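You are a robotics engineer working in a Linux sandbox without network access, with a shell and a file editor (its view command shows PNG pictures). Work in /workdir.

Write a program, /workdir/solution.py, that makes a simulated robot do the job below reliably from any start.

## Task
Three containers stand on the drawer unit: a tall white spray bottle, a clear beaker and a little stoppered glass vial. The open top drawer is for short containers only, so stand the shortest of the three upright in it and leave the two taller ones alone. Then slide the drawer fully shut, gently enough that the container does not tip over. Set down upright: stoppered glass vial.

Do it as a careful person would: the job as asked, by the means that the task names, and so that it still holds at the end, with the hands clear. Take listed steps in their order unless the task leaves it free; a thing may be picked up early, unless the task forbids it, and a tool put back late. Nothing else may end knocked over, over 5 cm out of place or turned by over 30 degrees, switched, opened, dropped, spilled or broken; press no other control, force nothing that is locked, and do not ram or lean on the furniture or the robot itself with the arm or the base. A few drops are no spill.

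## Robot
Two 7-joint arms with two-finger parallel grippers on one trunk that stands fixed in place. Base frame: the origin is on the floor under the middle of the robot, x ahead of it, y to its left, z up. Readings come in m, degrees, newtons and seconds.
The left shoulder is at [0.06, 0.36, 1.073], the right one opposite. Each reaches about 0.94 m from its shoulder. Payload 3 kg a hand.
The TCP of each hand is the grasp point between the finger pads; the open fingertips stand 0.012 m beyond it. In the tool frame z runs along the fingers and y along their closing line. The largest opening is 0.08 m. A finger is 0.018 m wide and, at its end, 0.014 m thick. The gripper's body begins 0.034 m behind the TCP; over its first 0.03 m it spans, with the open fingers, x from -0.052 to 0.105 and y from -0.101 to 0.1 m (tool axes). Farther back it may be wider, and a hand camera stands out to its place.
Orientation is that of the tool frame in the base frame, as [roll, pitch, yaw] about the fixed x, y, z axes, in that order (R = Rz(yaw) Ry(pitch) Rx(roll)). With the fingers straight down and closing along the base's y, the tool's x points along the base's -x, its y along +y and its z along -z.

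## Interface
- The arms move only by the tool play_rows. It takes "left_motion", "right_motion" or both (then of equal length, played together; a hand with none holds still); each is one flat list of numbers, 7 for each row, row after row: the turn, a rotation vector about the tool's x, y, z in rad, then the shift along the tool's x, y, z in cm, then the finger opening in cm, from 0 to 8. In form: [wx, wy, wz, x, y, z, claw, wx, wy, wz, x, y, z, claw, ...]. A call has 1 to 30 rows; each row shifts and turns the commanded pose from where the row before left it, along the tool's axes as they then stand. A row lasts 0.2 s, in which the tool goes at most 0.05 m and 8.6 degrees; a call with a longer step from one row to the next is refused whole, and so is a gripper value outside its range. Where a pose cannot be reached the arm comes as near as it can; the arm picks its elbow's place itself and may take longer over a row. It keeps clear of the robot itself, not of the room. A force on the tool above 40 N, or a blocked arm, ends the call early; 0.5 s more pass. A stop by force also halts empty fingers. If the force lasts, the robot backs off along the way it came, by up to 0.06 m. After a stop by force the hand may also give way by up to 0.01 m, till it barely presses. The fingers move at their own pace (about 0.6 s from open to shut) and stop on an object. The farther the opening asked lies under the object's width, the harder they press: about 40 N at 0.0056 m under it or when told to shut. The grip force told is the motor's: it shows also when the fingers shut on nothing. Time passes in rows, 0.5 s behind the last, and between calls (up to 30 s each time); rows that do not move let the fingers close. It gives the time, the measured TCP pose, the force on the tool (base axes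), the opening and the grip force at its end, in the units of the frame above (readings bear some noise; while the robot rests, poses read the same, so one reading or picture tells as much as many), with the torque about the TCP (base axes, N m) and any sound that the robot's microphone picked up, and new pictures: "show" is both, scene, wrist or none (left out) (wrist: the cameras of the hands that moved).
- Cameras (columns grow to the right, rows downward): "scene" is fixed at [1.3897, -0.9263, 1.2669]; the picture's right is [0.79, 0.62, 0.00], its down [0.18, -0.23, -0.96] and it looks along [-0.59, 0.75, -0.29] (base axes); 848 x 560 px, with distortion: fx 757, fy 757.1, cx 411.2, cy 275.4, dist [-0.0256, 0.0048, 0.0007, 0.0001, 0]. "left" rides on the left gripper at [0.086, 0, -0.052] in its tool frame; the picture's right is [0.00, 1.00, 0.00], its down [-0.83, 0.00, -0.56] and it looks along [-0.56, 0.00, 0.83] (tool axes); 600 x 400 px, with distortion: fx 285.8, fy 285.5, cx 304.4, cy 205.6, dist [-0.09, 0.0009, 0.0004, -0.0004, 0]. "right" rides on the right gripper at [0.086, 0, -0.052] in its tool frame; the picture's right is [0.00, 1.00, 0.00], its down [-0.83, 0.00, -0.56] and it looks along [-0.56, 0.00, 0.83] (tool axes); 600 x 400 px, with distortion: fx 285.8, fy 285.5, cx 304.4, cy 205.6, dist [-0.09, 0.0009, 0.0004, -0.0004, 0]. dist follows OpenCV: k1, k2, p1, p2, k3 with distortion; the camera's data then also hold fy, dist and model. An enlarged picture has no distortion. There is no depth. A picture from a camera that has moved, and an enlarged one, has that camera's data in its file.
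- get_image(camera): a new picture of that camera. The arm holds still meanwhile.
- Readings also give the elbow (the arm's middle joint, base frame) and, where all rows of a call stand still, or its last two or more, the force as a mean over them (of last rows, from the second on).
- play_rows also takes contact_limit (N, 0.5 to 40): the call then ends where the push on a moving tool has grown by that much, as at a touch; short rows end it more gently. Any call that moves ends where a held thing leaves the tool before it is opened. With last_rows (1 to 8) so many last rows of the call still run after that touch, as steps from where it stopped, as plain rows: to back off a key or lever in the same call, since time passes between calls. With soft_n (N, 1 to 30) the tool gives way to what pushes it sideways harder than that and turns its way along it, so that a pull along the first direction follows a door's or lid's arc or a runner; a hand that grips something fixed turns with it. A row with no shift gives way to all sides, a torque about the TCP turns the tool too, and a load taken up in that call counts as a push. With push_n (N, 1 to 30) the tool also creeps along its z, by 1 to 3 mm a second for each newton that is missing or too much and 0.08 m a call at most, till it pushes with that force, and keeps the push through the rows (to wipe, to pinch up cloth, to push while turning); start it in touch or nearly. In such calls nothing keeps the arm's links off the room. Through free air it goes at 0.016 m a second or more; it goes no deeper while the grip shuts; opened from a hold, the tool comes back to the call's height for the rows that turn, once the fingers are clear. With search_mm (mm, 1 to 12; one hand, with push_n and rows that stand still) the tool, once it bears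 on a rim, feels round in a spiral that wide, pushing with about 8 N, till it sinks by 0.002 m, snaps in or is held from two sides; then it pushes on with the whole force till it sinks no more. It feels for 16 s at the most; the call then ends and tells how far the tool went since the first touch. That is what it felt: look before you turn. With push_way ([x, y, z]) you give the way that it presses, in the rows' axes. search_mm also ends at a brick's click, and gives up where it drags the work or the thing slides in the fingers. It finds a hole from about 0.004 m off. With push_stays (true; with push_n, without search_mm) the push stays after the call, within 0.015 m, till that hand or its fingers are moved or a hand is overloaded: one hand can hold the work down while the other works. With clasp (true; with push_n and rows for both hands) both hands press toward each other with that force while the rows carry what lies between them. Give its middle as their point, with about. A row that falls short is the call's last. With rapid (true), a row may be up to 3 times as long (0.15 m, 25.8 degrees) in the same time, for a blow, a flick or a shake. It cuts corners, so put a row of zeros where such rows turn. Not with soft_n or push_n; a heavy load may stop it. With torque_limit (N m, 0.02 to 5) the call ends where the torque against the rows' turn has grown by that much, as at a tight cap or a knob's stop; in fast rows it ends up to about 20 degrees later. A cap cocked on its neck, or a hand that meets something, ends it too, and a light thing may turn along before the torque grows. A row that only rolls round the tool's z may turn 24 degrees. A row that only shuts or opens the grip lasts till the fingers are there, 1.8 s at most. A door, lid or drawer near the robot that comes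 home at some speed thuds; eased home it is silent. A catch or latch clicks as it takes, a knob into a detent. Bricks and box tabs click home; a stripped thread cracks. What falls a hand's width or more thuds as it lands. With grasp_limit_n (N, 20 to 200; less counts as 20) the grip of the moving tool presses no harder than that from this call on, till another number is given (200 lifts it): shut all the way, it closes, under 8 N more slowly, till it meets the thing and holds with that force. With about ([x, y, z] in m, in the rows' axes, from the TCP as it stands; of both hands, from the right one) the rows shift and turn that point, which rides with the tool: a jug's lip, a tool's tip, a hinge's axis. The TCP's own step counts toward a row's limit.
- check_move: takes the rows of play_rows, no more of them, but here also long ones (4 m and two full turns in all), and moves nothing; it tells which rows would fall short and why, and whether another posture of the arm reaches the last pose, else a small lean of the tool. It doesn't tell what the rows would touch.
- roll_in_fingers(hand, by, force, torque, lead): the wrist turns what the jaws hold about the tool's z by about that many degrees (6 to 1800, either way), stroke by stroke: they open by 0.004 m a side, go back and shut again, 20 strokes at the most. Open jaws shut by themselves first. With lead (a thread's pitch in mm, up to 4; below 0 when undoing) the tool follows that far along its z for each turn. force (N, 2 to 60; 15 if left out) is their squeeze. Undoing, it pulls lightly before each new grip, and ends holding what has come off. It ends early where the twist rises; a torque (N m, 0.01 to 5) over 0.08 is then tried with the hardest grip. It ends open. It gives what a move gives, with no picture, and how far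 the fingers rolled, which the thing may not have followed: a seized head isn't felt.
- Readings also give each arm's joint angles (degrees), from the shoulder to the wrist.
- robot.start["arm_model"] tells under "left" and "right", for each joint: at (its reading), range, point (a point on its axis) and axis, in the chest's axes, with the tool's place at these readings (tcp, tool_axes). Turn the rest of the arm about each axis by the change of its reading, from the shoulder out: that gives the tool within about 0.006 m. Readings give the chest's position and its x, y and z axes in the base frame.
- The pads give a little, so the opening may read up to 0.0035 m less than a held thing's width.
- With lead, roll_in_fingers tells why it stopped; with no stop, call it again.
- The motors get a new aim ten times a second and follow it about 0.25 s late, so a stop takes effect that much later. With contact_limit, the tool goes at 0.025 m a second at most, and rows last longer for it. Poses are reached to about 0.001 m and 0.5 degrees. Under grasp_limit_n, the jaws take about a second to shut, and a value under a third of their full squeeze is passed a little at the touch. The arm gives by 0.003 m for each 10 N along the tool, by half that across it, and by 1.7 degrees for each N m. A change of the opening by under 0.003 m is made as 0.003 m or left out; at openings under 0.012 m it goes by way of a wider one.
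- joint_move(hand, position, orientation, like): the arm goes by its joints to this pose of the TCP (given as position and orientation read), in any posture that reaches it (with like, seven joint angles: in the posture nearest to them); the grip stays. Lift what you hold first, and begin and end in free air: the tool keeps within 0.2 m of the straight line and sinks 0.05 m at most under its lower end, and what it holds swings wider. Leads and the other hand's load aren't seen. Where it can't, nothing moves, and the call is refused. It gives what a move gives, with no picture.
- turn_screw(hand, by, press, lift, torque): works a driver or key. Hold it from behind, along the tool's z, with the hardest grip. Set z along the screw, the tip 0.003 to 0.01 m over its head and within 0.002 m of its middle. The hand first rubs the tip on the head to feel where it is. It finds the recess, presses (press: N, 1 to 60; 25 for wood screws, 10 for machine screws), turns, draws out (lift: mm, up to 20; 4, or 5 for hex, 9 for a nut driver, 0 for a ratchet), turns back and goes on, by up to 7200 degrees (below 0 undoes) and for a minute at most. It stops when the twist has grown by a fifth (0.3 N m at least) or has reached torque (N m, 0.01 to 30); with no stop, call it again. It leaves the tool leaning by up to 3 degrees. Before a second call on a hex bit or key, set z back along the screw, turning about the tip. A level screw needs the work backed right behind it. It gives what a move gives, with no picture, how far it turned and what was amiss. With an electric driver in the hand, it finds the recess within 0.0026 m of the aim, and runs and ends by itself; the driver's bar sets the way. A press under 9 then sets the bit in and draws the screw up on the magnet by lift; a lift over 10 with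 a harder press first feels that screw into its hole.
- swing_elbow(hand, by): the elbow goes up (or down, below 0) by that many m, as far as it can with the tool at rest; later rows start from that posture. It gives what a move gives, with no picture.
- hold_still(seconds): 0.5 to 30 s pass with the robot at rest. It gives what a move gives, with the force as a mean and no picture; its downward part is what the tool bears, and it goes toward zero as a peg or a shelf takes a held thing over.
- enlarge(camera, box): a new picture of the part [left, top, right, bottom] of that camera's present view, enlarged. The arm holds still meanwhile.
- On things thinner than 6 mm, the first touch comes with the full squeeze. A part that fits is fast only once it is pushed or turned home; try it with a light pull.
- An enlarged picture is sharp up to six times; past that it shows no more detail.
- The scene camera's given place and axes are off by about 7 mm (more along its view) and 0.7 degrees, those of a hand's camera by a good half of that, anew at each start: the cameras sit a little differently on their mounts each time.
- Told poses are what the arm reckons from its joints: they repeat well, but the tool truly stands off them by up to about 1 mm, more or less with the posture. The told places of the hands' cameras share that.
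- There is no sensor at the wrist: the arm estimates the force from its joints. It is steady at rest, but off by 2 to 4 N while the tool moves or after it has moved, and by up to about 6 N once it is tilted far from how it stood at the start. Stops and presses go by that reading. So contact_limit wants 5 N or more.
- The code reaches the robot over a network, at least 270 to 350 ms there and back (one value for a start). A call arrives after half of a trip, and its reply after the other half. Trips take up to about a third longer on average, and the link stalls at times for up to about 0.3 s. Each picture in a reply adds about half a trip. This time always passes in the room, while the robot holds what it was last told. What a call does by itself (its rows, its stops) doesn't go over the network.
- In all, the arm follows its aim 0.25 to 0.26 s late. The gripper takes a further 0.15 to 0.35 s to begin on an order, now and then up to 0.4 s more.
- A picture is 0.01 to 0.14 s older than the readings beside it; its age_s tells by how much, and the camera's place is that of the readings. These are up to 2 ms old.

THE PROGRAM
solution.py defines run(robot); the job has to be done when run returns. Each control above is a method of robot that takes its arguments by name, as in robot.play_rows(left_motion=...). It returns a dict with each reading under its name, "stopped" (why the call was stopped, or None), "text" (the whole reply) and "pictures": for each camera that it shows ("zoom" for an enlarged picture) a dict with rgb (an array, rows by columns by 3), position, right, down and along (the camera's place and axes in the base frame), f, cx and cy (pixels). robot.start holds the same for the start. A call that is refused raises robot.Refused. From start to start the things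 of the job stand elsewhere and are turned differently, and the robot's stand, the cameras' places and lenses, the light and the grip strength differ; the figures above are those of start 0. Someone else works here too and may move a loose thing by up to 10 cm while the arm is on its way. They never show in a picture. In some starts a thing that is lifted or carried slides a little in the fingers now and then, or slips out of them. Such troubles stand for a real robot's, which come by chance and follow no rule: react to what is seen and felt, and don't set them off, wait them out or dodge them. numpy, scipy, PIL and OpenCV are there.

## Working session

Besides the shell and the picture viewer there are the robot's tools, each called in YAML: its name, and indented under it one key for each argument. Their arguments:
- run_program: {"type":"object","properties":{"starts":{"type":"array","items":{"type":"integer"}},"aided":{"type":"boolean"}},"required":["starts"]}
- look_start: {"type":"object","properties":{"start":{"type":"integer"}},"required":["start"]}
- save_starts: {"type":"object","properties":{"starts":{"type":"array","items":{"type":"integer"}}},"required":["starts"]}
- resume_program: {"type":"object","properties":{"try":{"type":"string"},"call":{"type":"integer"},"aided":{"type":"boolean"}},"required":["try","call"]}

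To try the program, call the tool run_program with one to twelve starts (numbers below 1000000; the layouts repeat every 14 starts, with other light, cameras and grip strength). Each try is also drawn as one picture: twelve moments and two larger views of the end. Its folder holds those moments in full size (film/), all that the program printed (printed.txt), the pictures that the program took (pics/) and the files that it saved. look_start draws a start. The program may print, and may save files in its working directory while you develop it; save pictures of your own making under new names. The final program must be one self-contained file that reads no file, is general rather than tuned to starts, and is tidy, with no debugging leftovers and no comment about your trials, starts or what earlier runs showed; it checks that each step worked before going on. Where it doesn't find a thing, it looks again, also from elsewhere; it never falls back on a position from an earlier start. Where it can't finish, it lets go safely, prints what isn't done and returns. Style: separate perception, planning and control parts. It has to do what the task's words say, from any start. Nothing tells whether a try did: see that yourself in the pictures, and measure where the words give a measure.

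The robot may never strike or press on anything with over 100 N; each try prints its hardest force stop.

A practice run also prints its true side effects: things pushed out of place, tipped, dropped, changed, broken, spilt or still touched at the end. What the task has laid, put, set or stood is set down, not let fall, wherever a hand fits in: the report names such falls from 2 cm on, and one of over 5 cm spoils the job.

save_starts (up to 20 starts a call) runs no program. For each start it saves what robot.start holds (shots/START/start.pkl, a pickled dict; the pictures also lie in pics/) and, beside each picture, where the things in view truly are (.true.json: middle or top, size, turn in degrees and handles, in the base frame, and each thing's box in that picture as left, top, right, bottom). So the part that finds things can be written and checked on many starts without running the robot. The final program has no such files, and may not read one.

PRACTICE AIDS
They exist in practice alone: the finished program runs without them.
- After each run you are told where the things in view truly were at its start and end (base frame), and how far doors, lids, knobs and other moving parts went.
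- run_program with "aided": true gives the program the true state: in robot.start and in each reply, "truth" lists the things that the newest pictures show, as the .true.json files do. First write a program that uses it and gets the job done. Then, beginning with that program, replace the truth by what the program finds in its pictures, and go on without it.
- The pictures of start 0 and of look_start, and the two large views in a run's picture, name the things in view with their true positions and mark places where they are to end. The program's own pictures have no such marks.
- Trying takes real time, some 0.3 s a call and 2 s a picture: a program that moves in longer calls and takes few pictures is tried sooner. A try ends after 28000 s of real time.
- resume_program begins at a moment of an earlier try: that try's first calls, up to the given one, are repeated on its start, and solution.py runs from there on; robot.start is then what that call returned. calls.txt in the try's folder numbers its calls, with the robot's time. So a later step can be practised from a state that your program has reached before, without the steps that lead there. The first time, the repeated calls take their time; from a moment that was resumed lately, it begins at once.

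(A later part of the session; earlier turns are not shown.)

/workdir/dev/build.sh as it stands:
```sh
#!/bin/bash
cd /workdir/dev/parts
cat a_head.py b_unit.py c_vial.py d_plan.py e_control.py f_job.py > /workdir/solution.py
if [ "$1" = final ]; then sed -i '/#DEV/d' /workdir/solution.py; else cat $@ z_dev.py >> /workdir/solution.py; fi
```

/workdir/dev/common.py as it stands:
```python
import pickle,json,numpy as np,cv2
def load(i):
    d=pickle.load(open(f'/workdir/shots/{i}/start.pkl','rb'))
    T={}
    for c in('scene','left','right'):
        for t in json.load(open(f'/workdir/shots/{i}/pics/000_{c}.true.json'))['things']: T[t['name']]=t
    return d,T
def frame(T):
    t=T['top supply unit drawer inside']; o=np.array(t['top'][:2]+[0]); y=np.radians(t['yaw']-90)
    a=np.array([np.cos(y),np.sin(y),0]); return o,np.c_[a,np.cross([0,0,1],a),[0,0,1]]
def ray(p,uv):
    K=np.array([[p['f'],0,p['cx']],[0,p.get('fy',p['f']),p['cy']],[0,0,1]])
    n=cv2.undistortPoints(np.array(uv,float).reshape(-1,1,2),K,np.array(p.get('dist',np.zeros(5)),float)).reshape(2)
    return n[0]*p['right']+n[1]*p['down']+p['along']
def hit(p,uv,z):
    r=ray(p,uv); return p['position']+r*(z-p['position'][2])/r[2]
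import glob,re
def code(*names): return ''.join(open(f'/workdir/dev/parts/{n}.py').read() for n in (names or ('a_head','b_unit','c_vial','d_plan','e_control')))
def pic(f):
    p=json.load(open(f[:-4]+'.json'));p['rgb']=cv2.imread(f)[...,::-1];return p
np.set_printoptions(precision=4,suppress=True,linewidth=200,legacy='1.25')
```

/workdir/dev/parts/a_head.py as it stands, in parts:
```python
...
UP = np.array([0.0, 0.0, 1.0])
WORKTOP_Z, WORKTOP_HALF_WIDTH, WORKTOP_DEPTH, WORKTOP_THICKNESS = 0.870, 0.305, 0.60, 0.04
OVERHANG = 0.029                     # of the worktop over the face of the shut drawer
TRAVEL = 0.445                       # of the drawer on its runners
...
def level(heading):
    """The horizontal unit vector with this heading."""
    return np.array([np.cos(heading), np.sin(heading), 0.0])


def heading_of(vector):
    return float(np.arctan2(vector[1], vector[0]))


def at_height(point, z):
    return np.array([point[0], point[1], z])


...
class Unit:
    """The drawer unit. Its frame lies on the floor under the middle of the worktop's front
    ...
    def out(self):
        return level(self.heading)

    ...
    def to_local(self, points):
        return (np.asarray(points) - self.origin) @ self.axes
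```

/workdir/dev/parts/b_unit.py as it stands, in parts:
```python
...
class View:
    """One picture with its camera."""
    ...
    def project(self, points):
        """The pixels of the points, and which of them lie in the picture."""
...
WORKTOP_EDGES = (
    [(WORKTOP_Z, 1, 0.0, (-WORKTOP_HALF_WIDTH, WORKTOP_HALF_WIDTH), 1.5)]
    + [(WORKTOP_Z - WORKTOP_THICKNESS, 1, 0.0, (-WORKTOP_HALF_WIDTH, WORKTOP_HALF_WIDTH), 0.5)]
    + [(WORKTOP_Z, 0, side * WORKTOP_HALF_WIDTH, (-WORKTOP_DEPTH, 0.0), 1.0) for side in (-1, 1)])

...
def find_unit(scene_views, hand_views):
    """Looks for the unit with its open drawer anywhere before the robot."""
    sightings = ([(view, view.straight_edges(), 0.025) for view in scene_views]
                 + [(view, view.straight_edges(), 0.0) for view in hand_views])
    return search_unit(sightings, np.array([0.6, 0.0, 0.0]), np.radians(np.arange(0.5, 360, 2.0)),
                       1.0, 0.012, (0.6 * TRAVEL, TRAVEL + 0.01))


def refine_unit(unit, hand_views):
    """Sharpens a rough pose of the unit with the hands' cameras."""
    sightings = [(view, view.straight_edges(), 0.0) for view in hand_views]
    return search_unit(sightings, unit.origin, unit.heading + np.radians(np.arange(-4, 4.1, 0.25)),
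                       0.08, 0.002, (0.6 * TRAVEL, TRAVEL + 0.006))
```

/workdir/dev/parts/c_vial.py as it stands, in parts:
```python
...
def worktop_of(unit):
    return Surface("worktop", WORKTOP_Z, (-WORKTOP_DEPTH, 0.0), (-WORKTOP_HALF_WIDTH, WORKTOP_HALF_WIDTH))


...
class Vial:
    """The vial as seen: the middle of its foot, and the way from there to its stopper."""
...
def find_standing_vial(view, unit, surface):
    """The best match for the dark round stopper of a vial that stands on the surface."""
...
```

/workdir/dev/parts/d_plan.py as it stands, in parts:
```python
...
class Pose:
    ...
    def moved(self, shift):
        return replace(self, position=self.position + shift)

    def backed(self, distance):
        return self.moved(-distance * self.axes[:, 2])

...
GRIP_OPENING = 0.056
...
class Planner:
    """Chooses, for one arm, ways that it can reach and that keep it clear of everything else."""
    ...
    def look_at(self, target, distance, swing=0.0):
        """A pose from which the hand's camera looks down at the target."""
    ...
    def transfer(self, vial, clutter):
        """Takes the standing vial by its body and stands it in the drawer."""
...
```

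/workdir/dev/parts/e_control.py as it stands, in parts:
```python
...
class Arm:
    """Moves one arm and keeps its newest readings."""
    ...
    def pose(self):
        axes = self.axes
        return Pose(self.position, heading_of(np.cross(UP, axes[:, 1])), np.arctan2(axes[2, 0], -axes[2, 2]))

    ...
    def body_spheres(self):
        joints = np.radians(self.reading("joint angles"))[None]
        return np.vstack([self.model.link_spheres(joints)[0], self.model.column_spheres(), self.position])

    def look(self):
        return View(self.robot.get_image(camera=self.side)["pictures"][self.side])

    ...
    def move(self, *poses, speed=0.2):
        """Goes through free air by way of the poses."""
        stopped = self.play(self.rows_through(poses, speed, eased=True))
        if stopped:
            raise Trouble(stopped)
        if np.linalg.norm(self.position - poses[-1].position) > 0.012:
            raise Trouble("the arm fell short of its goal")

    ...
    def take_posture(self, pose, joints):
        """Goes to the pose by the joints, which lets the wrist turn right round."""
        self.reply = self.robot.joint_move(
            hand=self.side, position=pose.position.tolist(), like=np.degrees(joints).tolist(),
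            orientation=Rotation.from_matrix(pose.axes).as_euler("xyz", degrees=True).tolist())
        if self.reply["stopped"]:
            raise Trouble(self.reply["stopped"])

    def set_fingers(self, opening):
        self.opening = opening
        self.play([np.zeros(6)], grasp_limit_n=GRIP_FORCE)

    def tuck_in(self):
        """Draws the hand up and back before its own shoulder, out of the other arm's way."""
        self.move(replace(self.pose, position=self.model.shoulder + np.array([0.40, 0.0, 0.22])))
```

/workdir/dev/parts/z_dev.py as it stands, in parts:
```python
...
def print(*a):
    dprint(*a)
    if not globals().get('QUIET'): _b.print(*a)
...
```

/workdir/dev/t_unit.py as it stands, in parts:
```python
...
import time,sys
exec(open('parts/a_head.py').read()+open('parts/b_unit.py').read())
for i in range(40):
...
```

View /workdir/v/a.png

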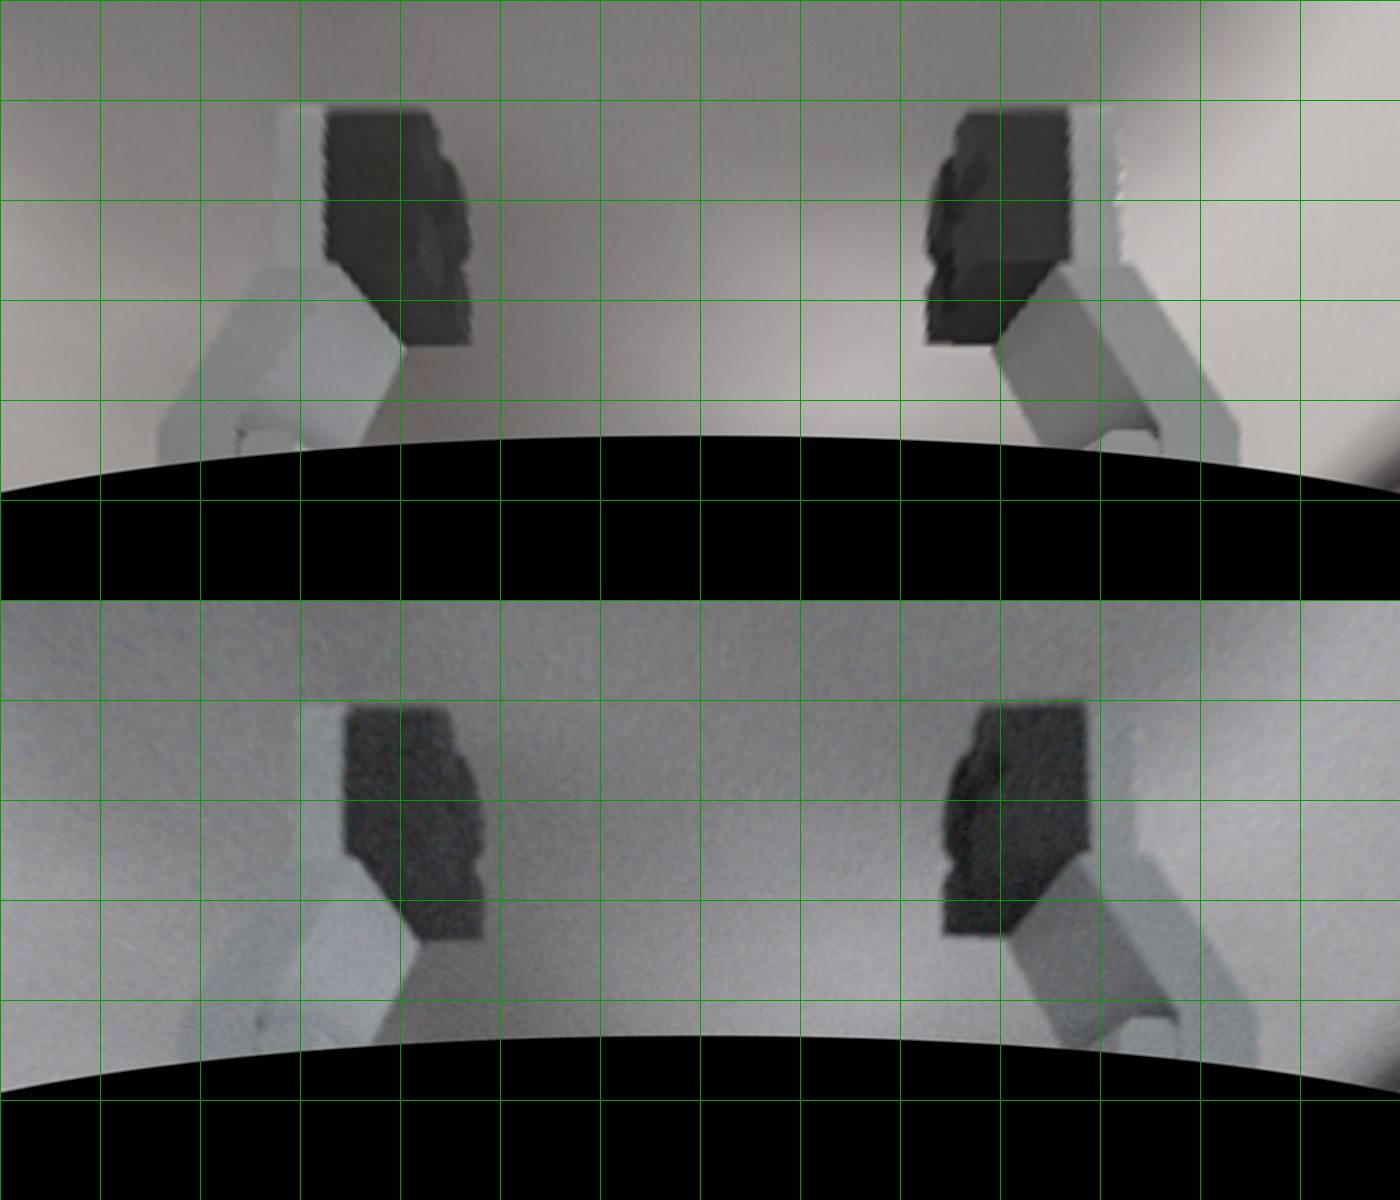

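```bash
cd /workdir/dev; cat > parts/b2_cal.py <<'E'

def pad_outline(opening):
    """Pairs of points, in the tool's frame, just inside and just outside the black finger pads."""
    half, thickness, tip, root = 0.009, 0.009, 0.0095, -0.0058
    edges = [((half, 0.002, tip), (half, 0.008, tip), (0, 0, 1)),
             ((-half, 0.002, root), (-half, 0.008, root), (0, 0, -1)),
             ((half, thickness, tip - 0.002), (half, thickness, root + 0.002), (0, 1, 0)),
             ((half - 0.004, thickness, root), (0.002 - half, thickness, root), (0, 1, 0))]
    pairs = np.vstack([np.linspace(begin, end, 5)[:, None] + np.outer((-0.0006, 0.0006), outward)
                       for begin, end, outward in edges]) + (0, opening / 2, 0)
    return np.vstack([pairs, pairs * (1, -1, 1)])


def find_mount_error(sightings):
    """How far a hand's camera sits from its told place, in the tool's axes, going by where it shows
    the pads. A sighting is (view, the TCP's position, the tool's axes, the opening)."""
    best = np.zeros(3)
    for cell in (0.001, 0.0002):
        errors = best + np.array(list(itertools.product(np.arange(-10, 11) * cell, repeat=3)))
        contrast = 0.0
        for view, position, axes, opening in sightings:
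            pixels = view.project(position + (pad_outline(opening) - errors[:, None, None]) @ axes.T)[0]
            shade = ndimage.map_coordinates(view.shade, [pixels[..., 1], pixels[..., 0]], order=1, mode="nearest")
            contrast += np.tanh((shade[..., 1] - shade[..., 0]) / 0.6).mean(axis=1) / len(sightings)
        best = errors[contrast.argmax()]
    find_mount_error.contrast = contrast.max()  #DEV
    return best if contrast.max() > 0.25 else np.zeros(3)

E
sed -i "s/'b_unit','c_vial'/'b_unit','b2_cal','c_vial'/" common.py; sed -i 's/b_unit.py c_vial/b_unit.py b2_cal.py c_vial/' build.sh
cat >> common.py <<'E'
def runviews(r):
    "list of (pic file, pos, axes, width, truth) for the left pictures of a run"
    from scipy.spatial.transform import Rotation
    d=f'/workdir/runs/{r}'; import os
    f=d+'/dev.txt' if os.path.exists(d+'/dev.txt') else d+'/printed.txt'
    P=sorted(glob.glob(d+'/pics/*_left.png'))[1:];out=[];st=None
    for l in open(f):
        m=re.search(r'# \d+ (play|joint)\S* t \S+ (\[.*?\]) (\[.*?\]) F .* w (\S+)',l)
        if m: st=(np.array(eval(m[2])),Rotation.from_euler('xyz',eval(m[3]),degrees=True).as_matrix(),float(m[4]))
        m=re.search(r"get_image \{'camera': 'left'\} ?(.*)",l)
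        if m: out.append((P[len(out)],*st,eval(m[1])[0] if m[1].strip() else None))
    return out
E
cat > t_cal.py <<'E'
from common import *
exec(code())
E=[];Rs=[]
for dd in sorted(glob.glob('/workdir/runs/00[45]_*')):
    r=dd.split('/')[-1];L=runviews(r);d,T=load(int(r.split('start')[1])%14);o,R=frame(T);u=Unit(o-.155*R[:,0],heading_of(R[:,0]),.445)
    S=[(View(pic(x[0])),*x[1:4]) for x in L]
    e=find_mount_error(S[:2]);c=find_mount_error.contrast;E.append(e)
    if len(L)<5: continue
    e2=find_mount_error(S[10:11]);res=[]
    for k in(2,3):
        v=S[k][0];a=find_standing_vial(v,u,worktop_of(u)).foot;v.position=v.position+S[k][2]@e;b=find_standing_vial(v,u,worktop_of(u)).foot
        y=S[k][2][:,1];F=np.c_[np.cross(UP,y),y];res+=[(a-L[k][4][0])@F*1e3,(b-L[k][4][0])@F*1e3]
    Rs.append(res);print(r,(e*1e3).round(1),(e2*1e3).round(1),round(c,2),*np.round(res,1))
print(np.mean(E,0),np.std(E,0));print(np.mean(Rs,0),np.std(Rs,0))
E=[]
for i in range(40):
    d,T=load(i)
    for s in('left','right'):
        e=find_mount_error([(View(d['pictures'][s]),np.array(d[s+'_position']),Rotation.from_euler('xyz',d[s+'_orientation'],degrees=True).as_matrix(),.08)]);E.append([*e,find_mount_error.contrast])
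print(np.median(E,0),np.std(E,0),np.min(E,0),np.max(E,0))
E
OPENBLAS_NUM_THREADS=1 python3 t_cal.py
```

```text
004_start1 [-5.   0.4  0.4] [-4.2  0.4  0. ] 0.7 [ 4.4 -1.5] [ 0.6 -1.1] [ 3.8 -1.5] [ 0.2 -1.2]
004_start10 [-1.8  2.8  1.8] [-1.8  3.2  1.4] 0.8 [ 0.8 -3.9] [ 0.5 -1.1] [ 0.4 -3.5] [ 0.2 -0.7]
004_start3 [ 3.4 -0.2  2.2] [ 3.8 -0.2  1.8] 0.81 [-3.  -0.6] [ 1.  -0.8] [-3.1  0.1] [ 0.9 -0.2]
004_start4 [ 0.2  1.4 -4.6] [ 0.   1.8 -4.8] 0.78 [ 3.1 -0.9] [0.4 0.5] [ -4.5 -28.1] [0.5 1.1]
004_start7 [-3.4  0.6  0.4] [-2.4  0.8  0.4] 0.79 [ 3.  -1.5] [ 0.5 -0.9] [ 2.5 -1. ] [ 0.1 -0.5]
004_start9 [-1.4  2.6 -1.4] [-1.2  2.8 -2. ] 0.75 [ 1.9 -2.7] [-0.1 -0.1] [ 1.8 -1.9] [-0.2  0.8]
005_start11 [ 6.6  5.  -8.6] [ 6.6  4.4 -8.6] 0.76 [-0.1 -5.9] [-0.2 -1.1] [ 0.1 -5.8] [-0.3 -0.9]
005_start12 [ 0.  -3.6 -6.6] [ 0.6 -3.  -7.2] 0.75 [3.7 3.6] [-0.3 -0.1] [4.  3.6] [-0.2 -0.1]
005_start13 [ 1.6 -5.4 -2. ] [ 2.2 -5.2 -2.2] 0.7 [-0.1  5.9] [-0.1  0.5] [-0.6  5.7] [-0.7  0.3]
005_start14 [ 0.8 -1.  -0.8] [ 1.8 -1.  -1.2] 0.75 [-0.4  1.6] [-0.3  0.5] [-0.4  2. ] [-0.2  0.9]
005_start15 [-8.8  0.6  0.2] [-8.4  0.6  0.6] 0.79 [ 8.  -0.6] [ 1.1 -0.1] [ 6.5 -0.7] [-0.  -0.1]
005_start17 [ 0.6 -2.2  2.8] [ 0.8 -2.4  2.6] 0.83 [-2.   1.1] [ 0.2 -1.2] [-1.6  0.4] [ 0.5 -1.8]
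005_start18 [-0.2  0.   0.2] [-0.2  0.2  0.2] 0.84 [ 0.7 -0.7] [ 0.6 -0.7] [-0.1 -0.3] [-0.2 -0.3]
005_start5 [-5.6  3.2  3.6] [-4.8  3.2  3. ] 0.68 [ 2.  -3.9] [-0.1 -0.8] [ 1.6 -3.2] [-0.4  0. ]
005_start6 [-1.4 -0.4 -1.6] [-1.2 -0.2 -1.6] 0.81 [2.1 1.3] [-0.   0.9] [1.6 1.2] [-0.5  0.7]
005_start8 [ 1.6  3.6 -5.4] [ 2.2  3.6 -5.4] 0.71 [ 2.5 -4.3] [ 0.5 -0.8] [ 2.1 -4.1] [-0.1 -0.4]
[-0.0007  0.0005 -0.0009] [0.0034 0.0025 0.0033]
[[ 1.6473 -0.8199]
 [ 0.2783 -0.4029]
 [ 0.8646 -2.3326]
 [-0.0234 -0.1391]] [[2.546  2.9536]
 [0.4439 0.6783]
 [2.6545 7.226 ]
 [0.4056 0.7784]]
[ 0.0008  0.0004 -0.0012  0.7458] [0.0033 0.0027 0.0038 0.0613] [-0.008  -0.006  -0.0092  0.5524] [0.0104 0.0068 0.011  0.8585]
```

```bash
cd /workdir/dev; sed -i 's/for cell in (0.001, 0.0002):/for cell in (0.0013, 0.0002):/' parts/b2_cal.py; cat > t_u2.py <<'E'
from common import *
exec(code())
Rs=[]
for dd in sorted(glob.glob('/workdir/runs/00[45]_*')):
    r=dd.split('/')[-1];L=runviews(r);d,T=load(int(r.split('start')[1]));o,R=frame(T);u=Unit(o-.155*R[:,0],heading_of(R[:,0]),.445)
    st=lambda s:(View(d['pictures'][s]),np.array(d[s+'_position']),Rotation.from_euler('xyz',d[s+'_orientation'],degrees=True).as_matrix(),.08)
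    S=[st('left')]+[(View(pic(x[0])),*x[1:4]) for x in L[:2]];V=[]
    for SS in (S,[st('right')]):
        e=find_mount_error(SS)
        for v,p,A,w in SS: v.position=v.position+A@e;V.append(v)
    res=[]
    for vs in (V,V[1:3]):
        w=refine_unit(u,vs);res+=[*(u.to_local(w.origin)[:2]*1e3),np.degrees(w.heading-u.heading),(w.opening-.445)*1e3,w.support]
    Rs.append(res)
print(np.mean(Rs,0).round(1),np.std(Rs,0).round(1),np.min(Rs,0).round(1),np.max(Rs,0).round(1),sep='\n')
E
OPENBLAS_NUM_THREADS=1 python3 t_u2.py
cat > parts/x_drop.py <<'E'
QUIET=True
def run(robot):
    T={t['name']:t for t in robot.start['truth']}
    rng=np.random.default_rng(int(robot.start['left_position'][0]*1e4))
    V={c:View(p) for c,p in robot.start['pictures'].items()}
    unit=refine_unit(find_unit([V['scene']],[V['left'],V['right']]),[V['left'],V['right']])
    arm,idle=Arm(robot,'left'),Arm(robot,'right')
    idle.tuck_in()
    P=Planner(arm.model,unit,idle.body_spheres())
    vial=Vial(at_height(T['stoppered vial']['centre'],.87),UP,worktop_of(unit),1)
    pl=P.transfer(vial,np.zeros((0,3)))
    arm.take_posture(pl['above'].moved(.08*UP),pl.joints); arm.opening=GRIP_OPENING; arm.look()
    arm.move(pl['grip'].backed(.055),pl['grip'],speed=.1); arm.set_fingers(0); arm.move(pl['lifted'])
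    mode=int(robot.start['left_position'][0]*1e4)%3; print('mode',mode)
    if mode==0: arm.move(replace(pl['lifted'].moved(.03*UP+.02*(unit.out)),tilt=pl['lifted'].tilt+.55))
    elif mode==1: arm.move(pl['over'])
    else: arm.move(pl['over'],replace(pl['down'].moved(.05*UP),tilt=0.1,heading=pl['down'].heading+rng.uniform(0,2)))
    arm.set_fingers(GRIP_OPENING)
    arm.move(arm.pose.at_height(1.0))
    for dist,sw,off in((.36,0,.08),(.36,.5,.08),(.25,0,.04),(.17,0,0),(.17,.6,.02),(.13,-.3,0)):
        c=[t['centre'] for t in robot.get_image(camera='scene')['truth']+robot.get_image(camera='right')['truth'] if t['name']=='stoppered vial']
        c=np.array(c[0]) if c else vial.foot
        p=P.look_at(c+off*level(rng.uniform(0,7)),dist,sw)
        if p: arm.move(p['look']); arm.look()
E
./build.sh x_drop.py; python3 -c "
from common import *
print([(i,int(load(i)[0]['left_position'][0]*1e4)%3) for i in range(20,40)])"
```

```text
[-4.1  1.8 -0.1  3.1  6.9 -5.1  2.6 -0.   2.8  4.2]
[1.4 1.6 0.3 1.2 0.7 1.5 2.5 0.3 1.4 0.2]
[-6.  -0.  -0.5  2.   5.7 -8.  -2.  -0.5  0.   3.9]
[-2.   6.   0.5  6.   8.7 -1.9  6.   0.5  4.   4.6]
[(20, 0), (21, 2), (22, 0), (23, 0), (24, 0), (25, 2), (26, 1), (27, 2), (28, 2), (29, 2), (30, 1), (31, 1), (32, 2), (33, 2), (34, 1), (35, 2), (36, 0), (37, 2), (38, 2), (39, 1)]
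```

```bash
cd /workdir/dev; python3 - <<'E'
s=open('parts/b_unit.py').read()
s=s.replace("[(WORKTOP_Z, 1, 0.0, (","[(WORKTOP_Z, 1, -WORKTOP_BEVEL, (").replace("side * WORKTOP_HALF_WIDTH, (","side * (WORKTOP_HALF_WIDTH - WORKTOP_BEVEL), (")
open('parts/b_unit.py','w').write(s)
s=open('parts/a_head.py').read()
s=s.replace("OVERHANG = 0.029 ","WORKTOP_BEVEL = 0.004\nOVERHANG = 0.029 ")
open('parts/a_head.py','w').write(s)
E
OPENBLAS_NUM_THREADS=1 python3 t_u2.py; ./build.sh x_drop.py
```

```text
[ 0.   0.8  0.1 -0.9  7.2 -1.1  1.7  0.1 -1.1  4.5]
[1.8 1.7 0.2 1.8 0.7 1.5 2.3 0.3 1.4 0.2]
[-4.  -2.  -0.3 -4.   6.2 -4.  -4.  -0.3 -4.   4.1]
[4.  4.  0.5 4.  9.  2.  6.  0.5 0.  4.9]
```

run_program:
  starts: [20,21,22,23,25,26,30,34,36]
  aided: true

```text
start 20: the program ran to its end; ended at 49 s after 33 calls; force stops 0; side effects: sample vial tipped; sample vial was dropped, not set down; stoppered vial was let fall 4 cm into its place; picture: runs/006_start20/film.png
truly, at the start (base frame, m): stoppered vial middle [0.776, 0.214, 0.894], turned -135.0 degrees; top supply unit drawer inside top [0.68, -0.098, 0.728], turned -45.0 degrees; top supply unit drawer middle [0.634, -0.144, 0.744], slid to 0.445 (shut 0.0, open 0.445)
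truly, at the end (base frame, m): stoppered vial middle [0.748, 0.202, 0.881], turned -97.0 degrees; top supply unit drawer inside top [0.68, -0.098, 0.728], turned -45.0 degrees; top supply unit drawer middle [0.634, -0.144, 0.744], slid to 0.445 (shut 0.0, open 0.445); rubber stopper middle [0.726, 0.206, 0.88], turned -97.0 degrees; waste beaker middle [0.975, 0.23, 0.917], turned -135.0 degrees; cleanroom sponge middle [0.989, 0.041, 0.883]; funnel middle [0.965, 0.432, 0.932], turned -115.0 degrees
truly, parts that move: top supply unit drawer slides from 0 (shut) to 445 (open) mm: 445 at the start, 445 to 445 on the way, 445 at the end

start 21: the program ran to its end; ended at 53 s after 33 calls; force stops 0; side effects: sample vial tipped; sample vial was dropped, not set down; stoppered vial was let fall 4 cm into its place; picture: runs/006_start21/film.png
truly, at the start (base frame, m): stoppered vial middle [0.796, 0.123, 0.894], turned -135.0 degrees; top supply unit drawer inside top [0.609, -0.098, 0.728], turned -45.0 degrees; top supply unit drawer middle [0.564, -0.144, 0.744], slid to 0.445 (shut 0.0, open 0.445)
truly, at the end (base frame, m): stoppered vial middle [0.648, -0.144, 0.739], turned -88.0 degrees; top supply unit drawer inside top [0.609, -0.098, 0.728], turned -45.0 degrees; top supply unit drawer middle [0.564, -0.144, 0.744], slid to 0.445 (shut 0.0, open 0.445); rubber stopper middle [0.67, -0.145, 0.738], turned -88.0 degrees; cleanroom sponge middle [0.918, 0.041, 0.883]; second supply unit drawer middle [0.878, 0.171, 0.609], slid to 0.0 (shut 0.0, open 0.445)
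truly, parts that move: top supply unit drawer slides from 0 (shut) to 445 (open) mm: 445 at the start, 445 to 445 on the way, 445 at the end; second supply unit drawer slides from 0 (shut) to 445 (open) mm: 0 at the start, 0 to 0 on the way, 0 at the end; third supply unit drawer slides from 0 (shut) to 445 (open) mm: 0 at the start, 0 to 0 on the way, 0 at the end

start 22: the program ran to its end; ended at 50 s after 33 calls; force stops 0; side effects: sample vial tipped; stoppered vial was let fall 5 cm into its place; picture: runs/006_start22/film.png
truly, at the start (base frame, m): stoppered vial middle [0.838, 0.202, 0.894], turned -135.0 degrees; top supply unit drawer inside top [0.68, -0.098, 0.728], turned -45.0 degrees; top supply unit drawer middle [0.634, -0.144, 0.744], slid to 0.445 (shut 0.0, open 0.445); rubber stopper middle [0.838, 0.202, 0.916], turned -135.0 degrees
truly, at the end (base frame, m): stoppered vial middle [0.812, 0.188, 0.881], turned -97.0 degrees; top supply unit drawer inside top [0.68, -0.098, 0.728], turned -45.0 degrees; top supply unit drawer middle [0.634, -0.144, 0.744], slid to 0.445 (shut 0.0, open 0.445); rubber stopper middle [0.79, 0.192, 0.88], turned -97.0 degrees; waste beaker middle [1.037, 0.217, 0.917], turned -135.0 degrees; cleanroom sponge middle [0.989, 0.041, 0.883]; funnel middle [1.028, 0.419, 0.932], turned -115.0 degrees; second supply unit drawer middle [0.949, 0.171, 0.609], slid to 0.0 (shut 0.0, open 0.445); alcohol spray bottle middle [1.208, 0.19, 0.982], turned -135.0 degrees
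truly, parts that move: top supply unit drawer slides from 0 (shut) to 445 (open) mm: 445 at the start, 445 to 445 on the way, 445 at the end; alcohol spray bottle trigger turns from 0 (shut) to 20 (open) degrees: -0 at the start, -0 to -0 on the way, -0 at the end; second supply unit drawer slides from 0 (shut) to 445 (open) mm: 0 at the start, 0 to 0 on the way, 0 at the end; third supply unit drawer slides from 0 (shut) to 445 (open) mm: 0 at the start, 0 to 0 on the way, 0 at the end

start 23: the program crashed; ended at 34 s after 16 calls; force stops 0; side effects: sample vial tipped; stoppered vial was let fall 5 cm into its place; picture: runs/006_start23/film.png
truly, at the start (base frame, m): stoppered vial middle [0.437, 0.8, 0.894], turned -90.0 degrees; top supply unit drawer inside top [0.5, 0.511, 0.728], turned 0.0 degrees; top supply unit drawer middle [0.5, 0.447, 0.744], slid to 0.445 (shut 0.0, open 0.445); rubber stopper middle [0.437, 0.8, 0.916], turned -90.0 degrees
truly, at the end (base frame, m): stoppered vial middle [0.427, 0.768, 0.881], turned -31.0 degrees; top supply unit drawer inside top [0.5, 0.511, 0.728], turned 0.0 degrees; top supply unit drawer middle [0.5, 0.447, 0.744], slid to 0.445 (shut 0.0, open 0.445); rubber stopper middle [0.414, 0.75, 0.88], turned -31.0 degrees; cleanroom sponge middle [0.62, 0.828, 0.883]; waste beaker middle [0.567, 0.952, 0.917], turned -90.0 degrees; funnel middle [0.418, 1.088, 0.932], turned -70.0 degrees; inspection lamp button middle [0.837, -0.181, 1.177], slid to -0.0 (shut 0.0, open 0.004)
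truly, parts that move: top supply unit drawer slides from 0 (shut) to 445 (open) mm: 445 at the start, 445 to 445 on the way, 445 at the end; digital scale tare button slides from 0 (shut) to 2 (open) mm: -0 at the start, -0 to -0 on the way, -0 at the end; alcohol spray bottle trigger turns from 0 (shut) to 20 (open) degrees: -0 at the start, -0 to -0 on the way, -0 at the end; second supply unit drawer slides from 0 (shut) to 445 (open) mm: 0 at the start, 0 to 0 on the way, 0 at the end; third supply unit drawer slides from 0 (shut) to 445 (open) mm: 0 at the start, 0 to 0 on the way, 0 at the end; inspection lamp button slides from 0 (shut) to 4 (open) mm: -0 at the start, -0 to -0 on the way, -0 at the end
Traceback (most recent call last):
  File "solution.py", line 824, in run
    try: _run(s)
         ~~~~^^^
  File "solution.py", line 797, in run
    if p: arm.move(p['look']); arm.look()
          ~~~~~~~~^^^^^^^^^^^
  File "solution.py", line 694, in move
    raise Trouble("the arm fell short of its goal")
<run_path>.Trouble: the arm fell short of its goal

start 25: the program ran to its end; ended at 56 s after 34 calls; force stops 0; side effects: sample vial tipped; stoppered vial was let fall 4 cm into its place; picture: runs/006_start25/film.png
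truly, at the start (base frame, m): stoppered vial middle [0.695, 0.224, 0.894], turned -135.0 degrees; top supply unit drawer inside top [0.609, -0.098, 0.728], turned -45.0 degrees; top supply unit drawer middle [0.564, -0.143, 0.744], slid to 0.445 (shut 0.0, open 0.445); rubber stopper middle [0.695, 0.224, 0.916], turned -135.0 degrees
truly, at the end (base frame, m): stoppered vial middle [0.592, -0.11, 0.739], turned -39.0 degrees; top supply unit drawer inside top [0.609, -0.098, 0.728], turned -45.0 degrees; top supply unit drawer middle [0.564, -0.143, 0.744], slid to 0.445 (shut 0.0, open 0.445); rubber stopper middle [0.607, -0.094, 0.738], turned -39.0 degrees; cleanroom sponge middle [0.918, 0.041, 0.883]; second supply unit drawer middle [0.878, 0.171, 0.609], slid to 0.0 (shut 0.0, open 0.445)
truly, parts that move: top supply unit drawer slides from 0 (shut) to 445 (open) mm: 445 at the start, 445 to 445 on the way, 445 at the end; second supply unit drawer slides from 0 (shut) to 445 (open) mm: 0 at the start, 0 to 0 on the way, 0 at the end

start 26: the program ran to its end; ended at 49 s after 33 calls; force stops 0; side effects: sample vial was dropped, not set down; stoppered vial was let fall 15 cm into its place; picture: runs/006_start26/film.png
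truly, at the start (base frame, m): stoppered vial middle [0.933, 0.27, 0.894], turned -135.0 degrees; top supply unit drawer inside top [0.75, 0.043, 0.728], turned -45.0 degrees; top supply unit drawer middle [0.705, -0.002, 0.744], slid to 0.445 (shut 0.0, open 0.445)
truly, at the end (base frame, m): stoppered vial middle [0.761, -0.02, 0.752], turned -153.0 degrees; top supply unit drawer inside top [0.75, 0.043, 0.728], turned -45.0 degrees; top supply unit drawer middle [0.705, -0.002, 0.744], slid to 0.445 (shut 0.0, open 0.445); rubber stopper middle [0.761, -0.02, 0.775], turned -153.0 degrees; inspection lamp button middle [0.499, -0.685, 1.177], slid to -0.0 (shut 0.0, open 0.004); cleanroom sponge middle [1.059, 0.183, 0.883]
truly, parts that move: top supply unit drawer slides from 0 (shut) to 445 (open) mm: 445 at the start, 445 to 445 on the way, 445 at the end; second supply unit drawer slides from 0 (shut) to 445 (open) mm: 0 at the start, 0 to 0 on the way, 0 at the end; third supply unit drawer slides from 0 (shut) to 445 (open) mm: 0 at the start, 0 to 0 on the way, 0 at the end; inspection lamp button slides from 0 (shut) to 4 (open) mm: -0 at the start, -0 to -0 on the way, -0 at the end

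start 30: the program ran to its end; ended at 52 s after 33 calls; force stops 0; side effects: sample vial was dropped, not set down; stoppered vial was let fall 14 cm into its place; picture: runs/006_start30/film.png
truly, at the start (base frame, m): stoppered vial middle [0.772, 0.359, 0.894], turned -135.0 degrees; top supply unit drawer inside top [0.715, 0.008, 0.728], turned -45.0 degrees; top supply unit drawer middle [0.67, -0.037, 0.744], slid to 0.445 (shut 0.0, open 0.445); rubber stopper middle [0.772, 0.359, 0.916], turned -135.0 degrees
truly, at the end (base frame, m): stoppered vial middle [0.731, -0.053, 0.752], turned -166.0 degrees; top supply unit drawer inside top [0.715, 0.008, 0.728], turned -45.0 degrees; top supply unit drawer middle [0.67, -0.037, 0.744], slid to 0.445 (shut 0.0, open 0.445); rubber stopper middle [0.731, -0.053, 0.775], turned -166.0 degrees; inspection lamp button middle [0.464, -0.72, 1.177], slid to -0.0 (shut 0.0, open 0.004); cleanroom sponge middle [1.024, 0.147, 0.883]
truly, parts that move: top supply unit drawer slides from 0 (shut) to 445 (open) mm: 445 at the start, 445 to 445 on the way, 445 at the end; second supply unit drawer slides from 0 (shut) to 445 (open) mm: 0 at the start, 0 to 0 on the way, 0 at the end; inspection lamp button slides from 0 (shut) to 4 (open) mm: -0 at the start, -0 to -0 on the way, -0 at the end

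start 34: the program ran to its end; ended at 51 s after 33 calls; force stops 0; side effects: sample vial was dropped, not set down; stoppered vial was let fall 15 cm into its place; picture: runs/006_start34/film.png
truly, at the start (base frame, m): stoppered vial middle [0.776, 0.214, 0.894], turned -135.0 degrees; top supply unit drawer inside top [0.68, -0.098, 0.728], turned -45.0 degrees; top supply unit drawer middle [0.634, -0.143, 0.744], slid to 0.445 (shut 0.0, open 0.445); rubber stopper middle [0.776, 0.214, 0.916], turned -135.0 degrees
truly, at the end (base frame, m): stoppered vial middle [0.694, -0.16, 0.752], turned -157.0 degrees; top supply unit drawer inside top [0.68, -0.098, 0.728], turned -45.0 degrees; top supply unit drawer middle [0.634, -0.143, 0.744], slid to 0.445 (shut 0.0, open 0.445); rubber stopper middle [0.694, -0.16, 0.775], turned -157.0 degrees; cleanroom sponge middle [0.989, 0.041, 0.883]
truly, parts that move: top supply unit drawer slides from 0 (shut) to 445 (open) mm: 445 at the start, 445 to 445 on the way, 445 at the end; second supply unit drawer slides from 0 (shut) to 445 (open) mm: 0 at the start, 0 to 0 on the way, 0 at the end

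start 36: the program ran to its end; ended at 51 s after 33 calls; force stops 0; side effects: sample vial tipped; picture: runs/006_start36/film.png
truly, at the start (base frame, m): stoppered vial middle [0.838, 0.202, 0.894], turned -135.0 degrees; top supply unit drawer inside top [0.68, -0.098, 0.728], turned -45.0 degrees; top supply unit drawer middle [0.634, -0.143, 0.744], slid to 0.445 (shut 0.0, open 0.445); rubber stopper middle [0.838, 0.202, 0.916], turned -135.0 degrees
truly, at the end (base frame, m): stoppered vial middle [0.807, 0.183, 0.881], turned -79.0 degrees; top supply unit drawer inside top [0.68, -0.098, 0.728], turned -45.0 degrees; top supply unit drawer middle [0.634, -0.143, 0.744], slid to 0.445 (shut 0.0, open 0.445); rubber stopper middle [0.785, 0.181, 0.88], turned -79.0 degrees; cleanroom sponge middle [0.989, 0.041, 0.883]; waste beaker middle [1.037, 0.217, 0.917], turned -135.0 degrees; funnel middle [1.028, 0.42, 0.932], turned -115.0 degrees; second supply unit drawer middle [0.949, 0.171, 0.609], slid to 0.0 (shut 0.0, open 0.445)
truly, parts that move: top supply unit drawer slides from 0 (shut) to 445 (open) mm: 445 at the start, 445 to 445 on the way, 445 at the end; second supply unit drawer slides from 0 (shut) to 445 (open) mm: 0 at the start, 0 to 0 on the way, 0 at the end; third supply unit drawer slides from 0 (shut) to 445 (open) mm: 0 at the start, 0 to 0 on the way, 0 at the end
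```

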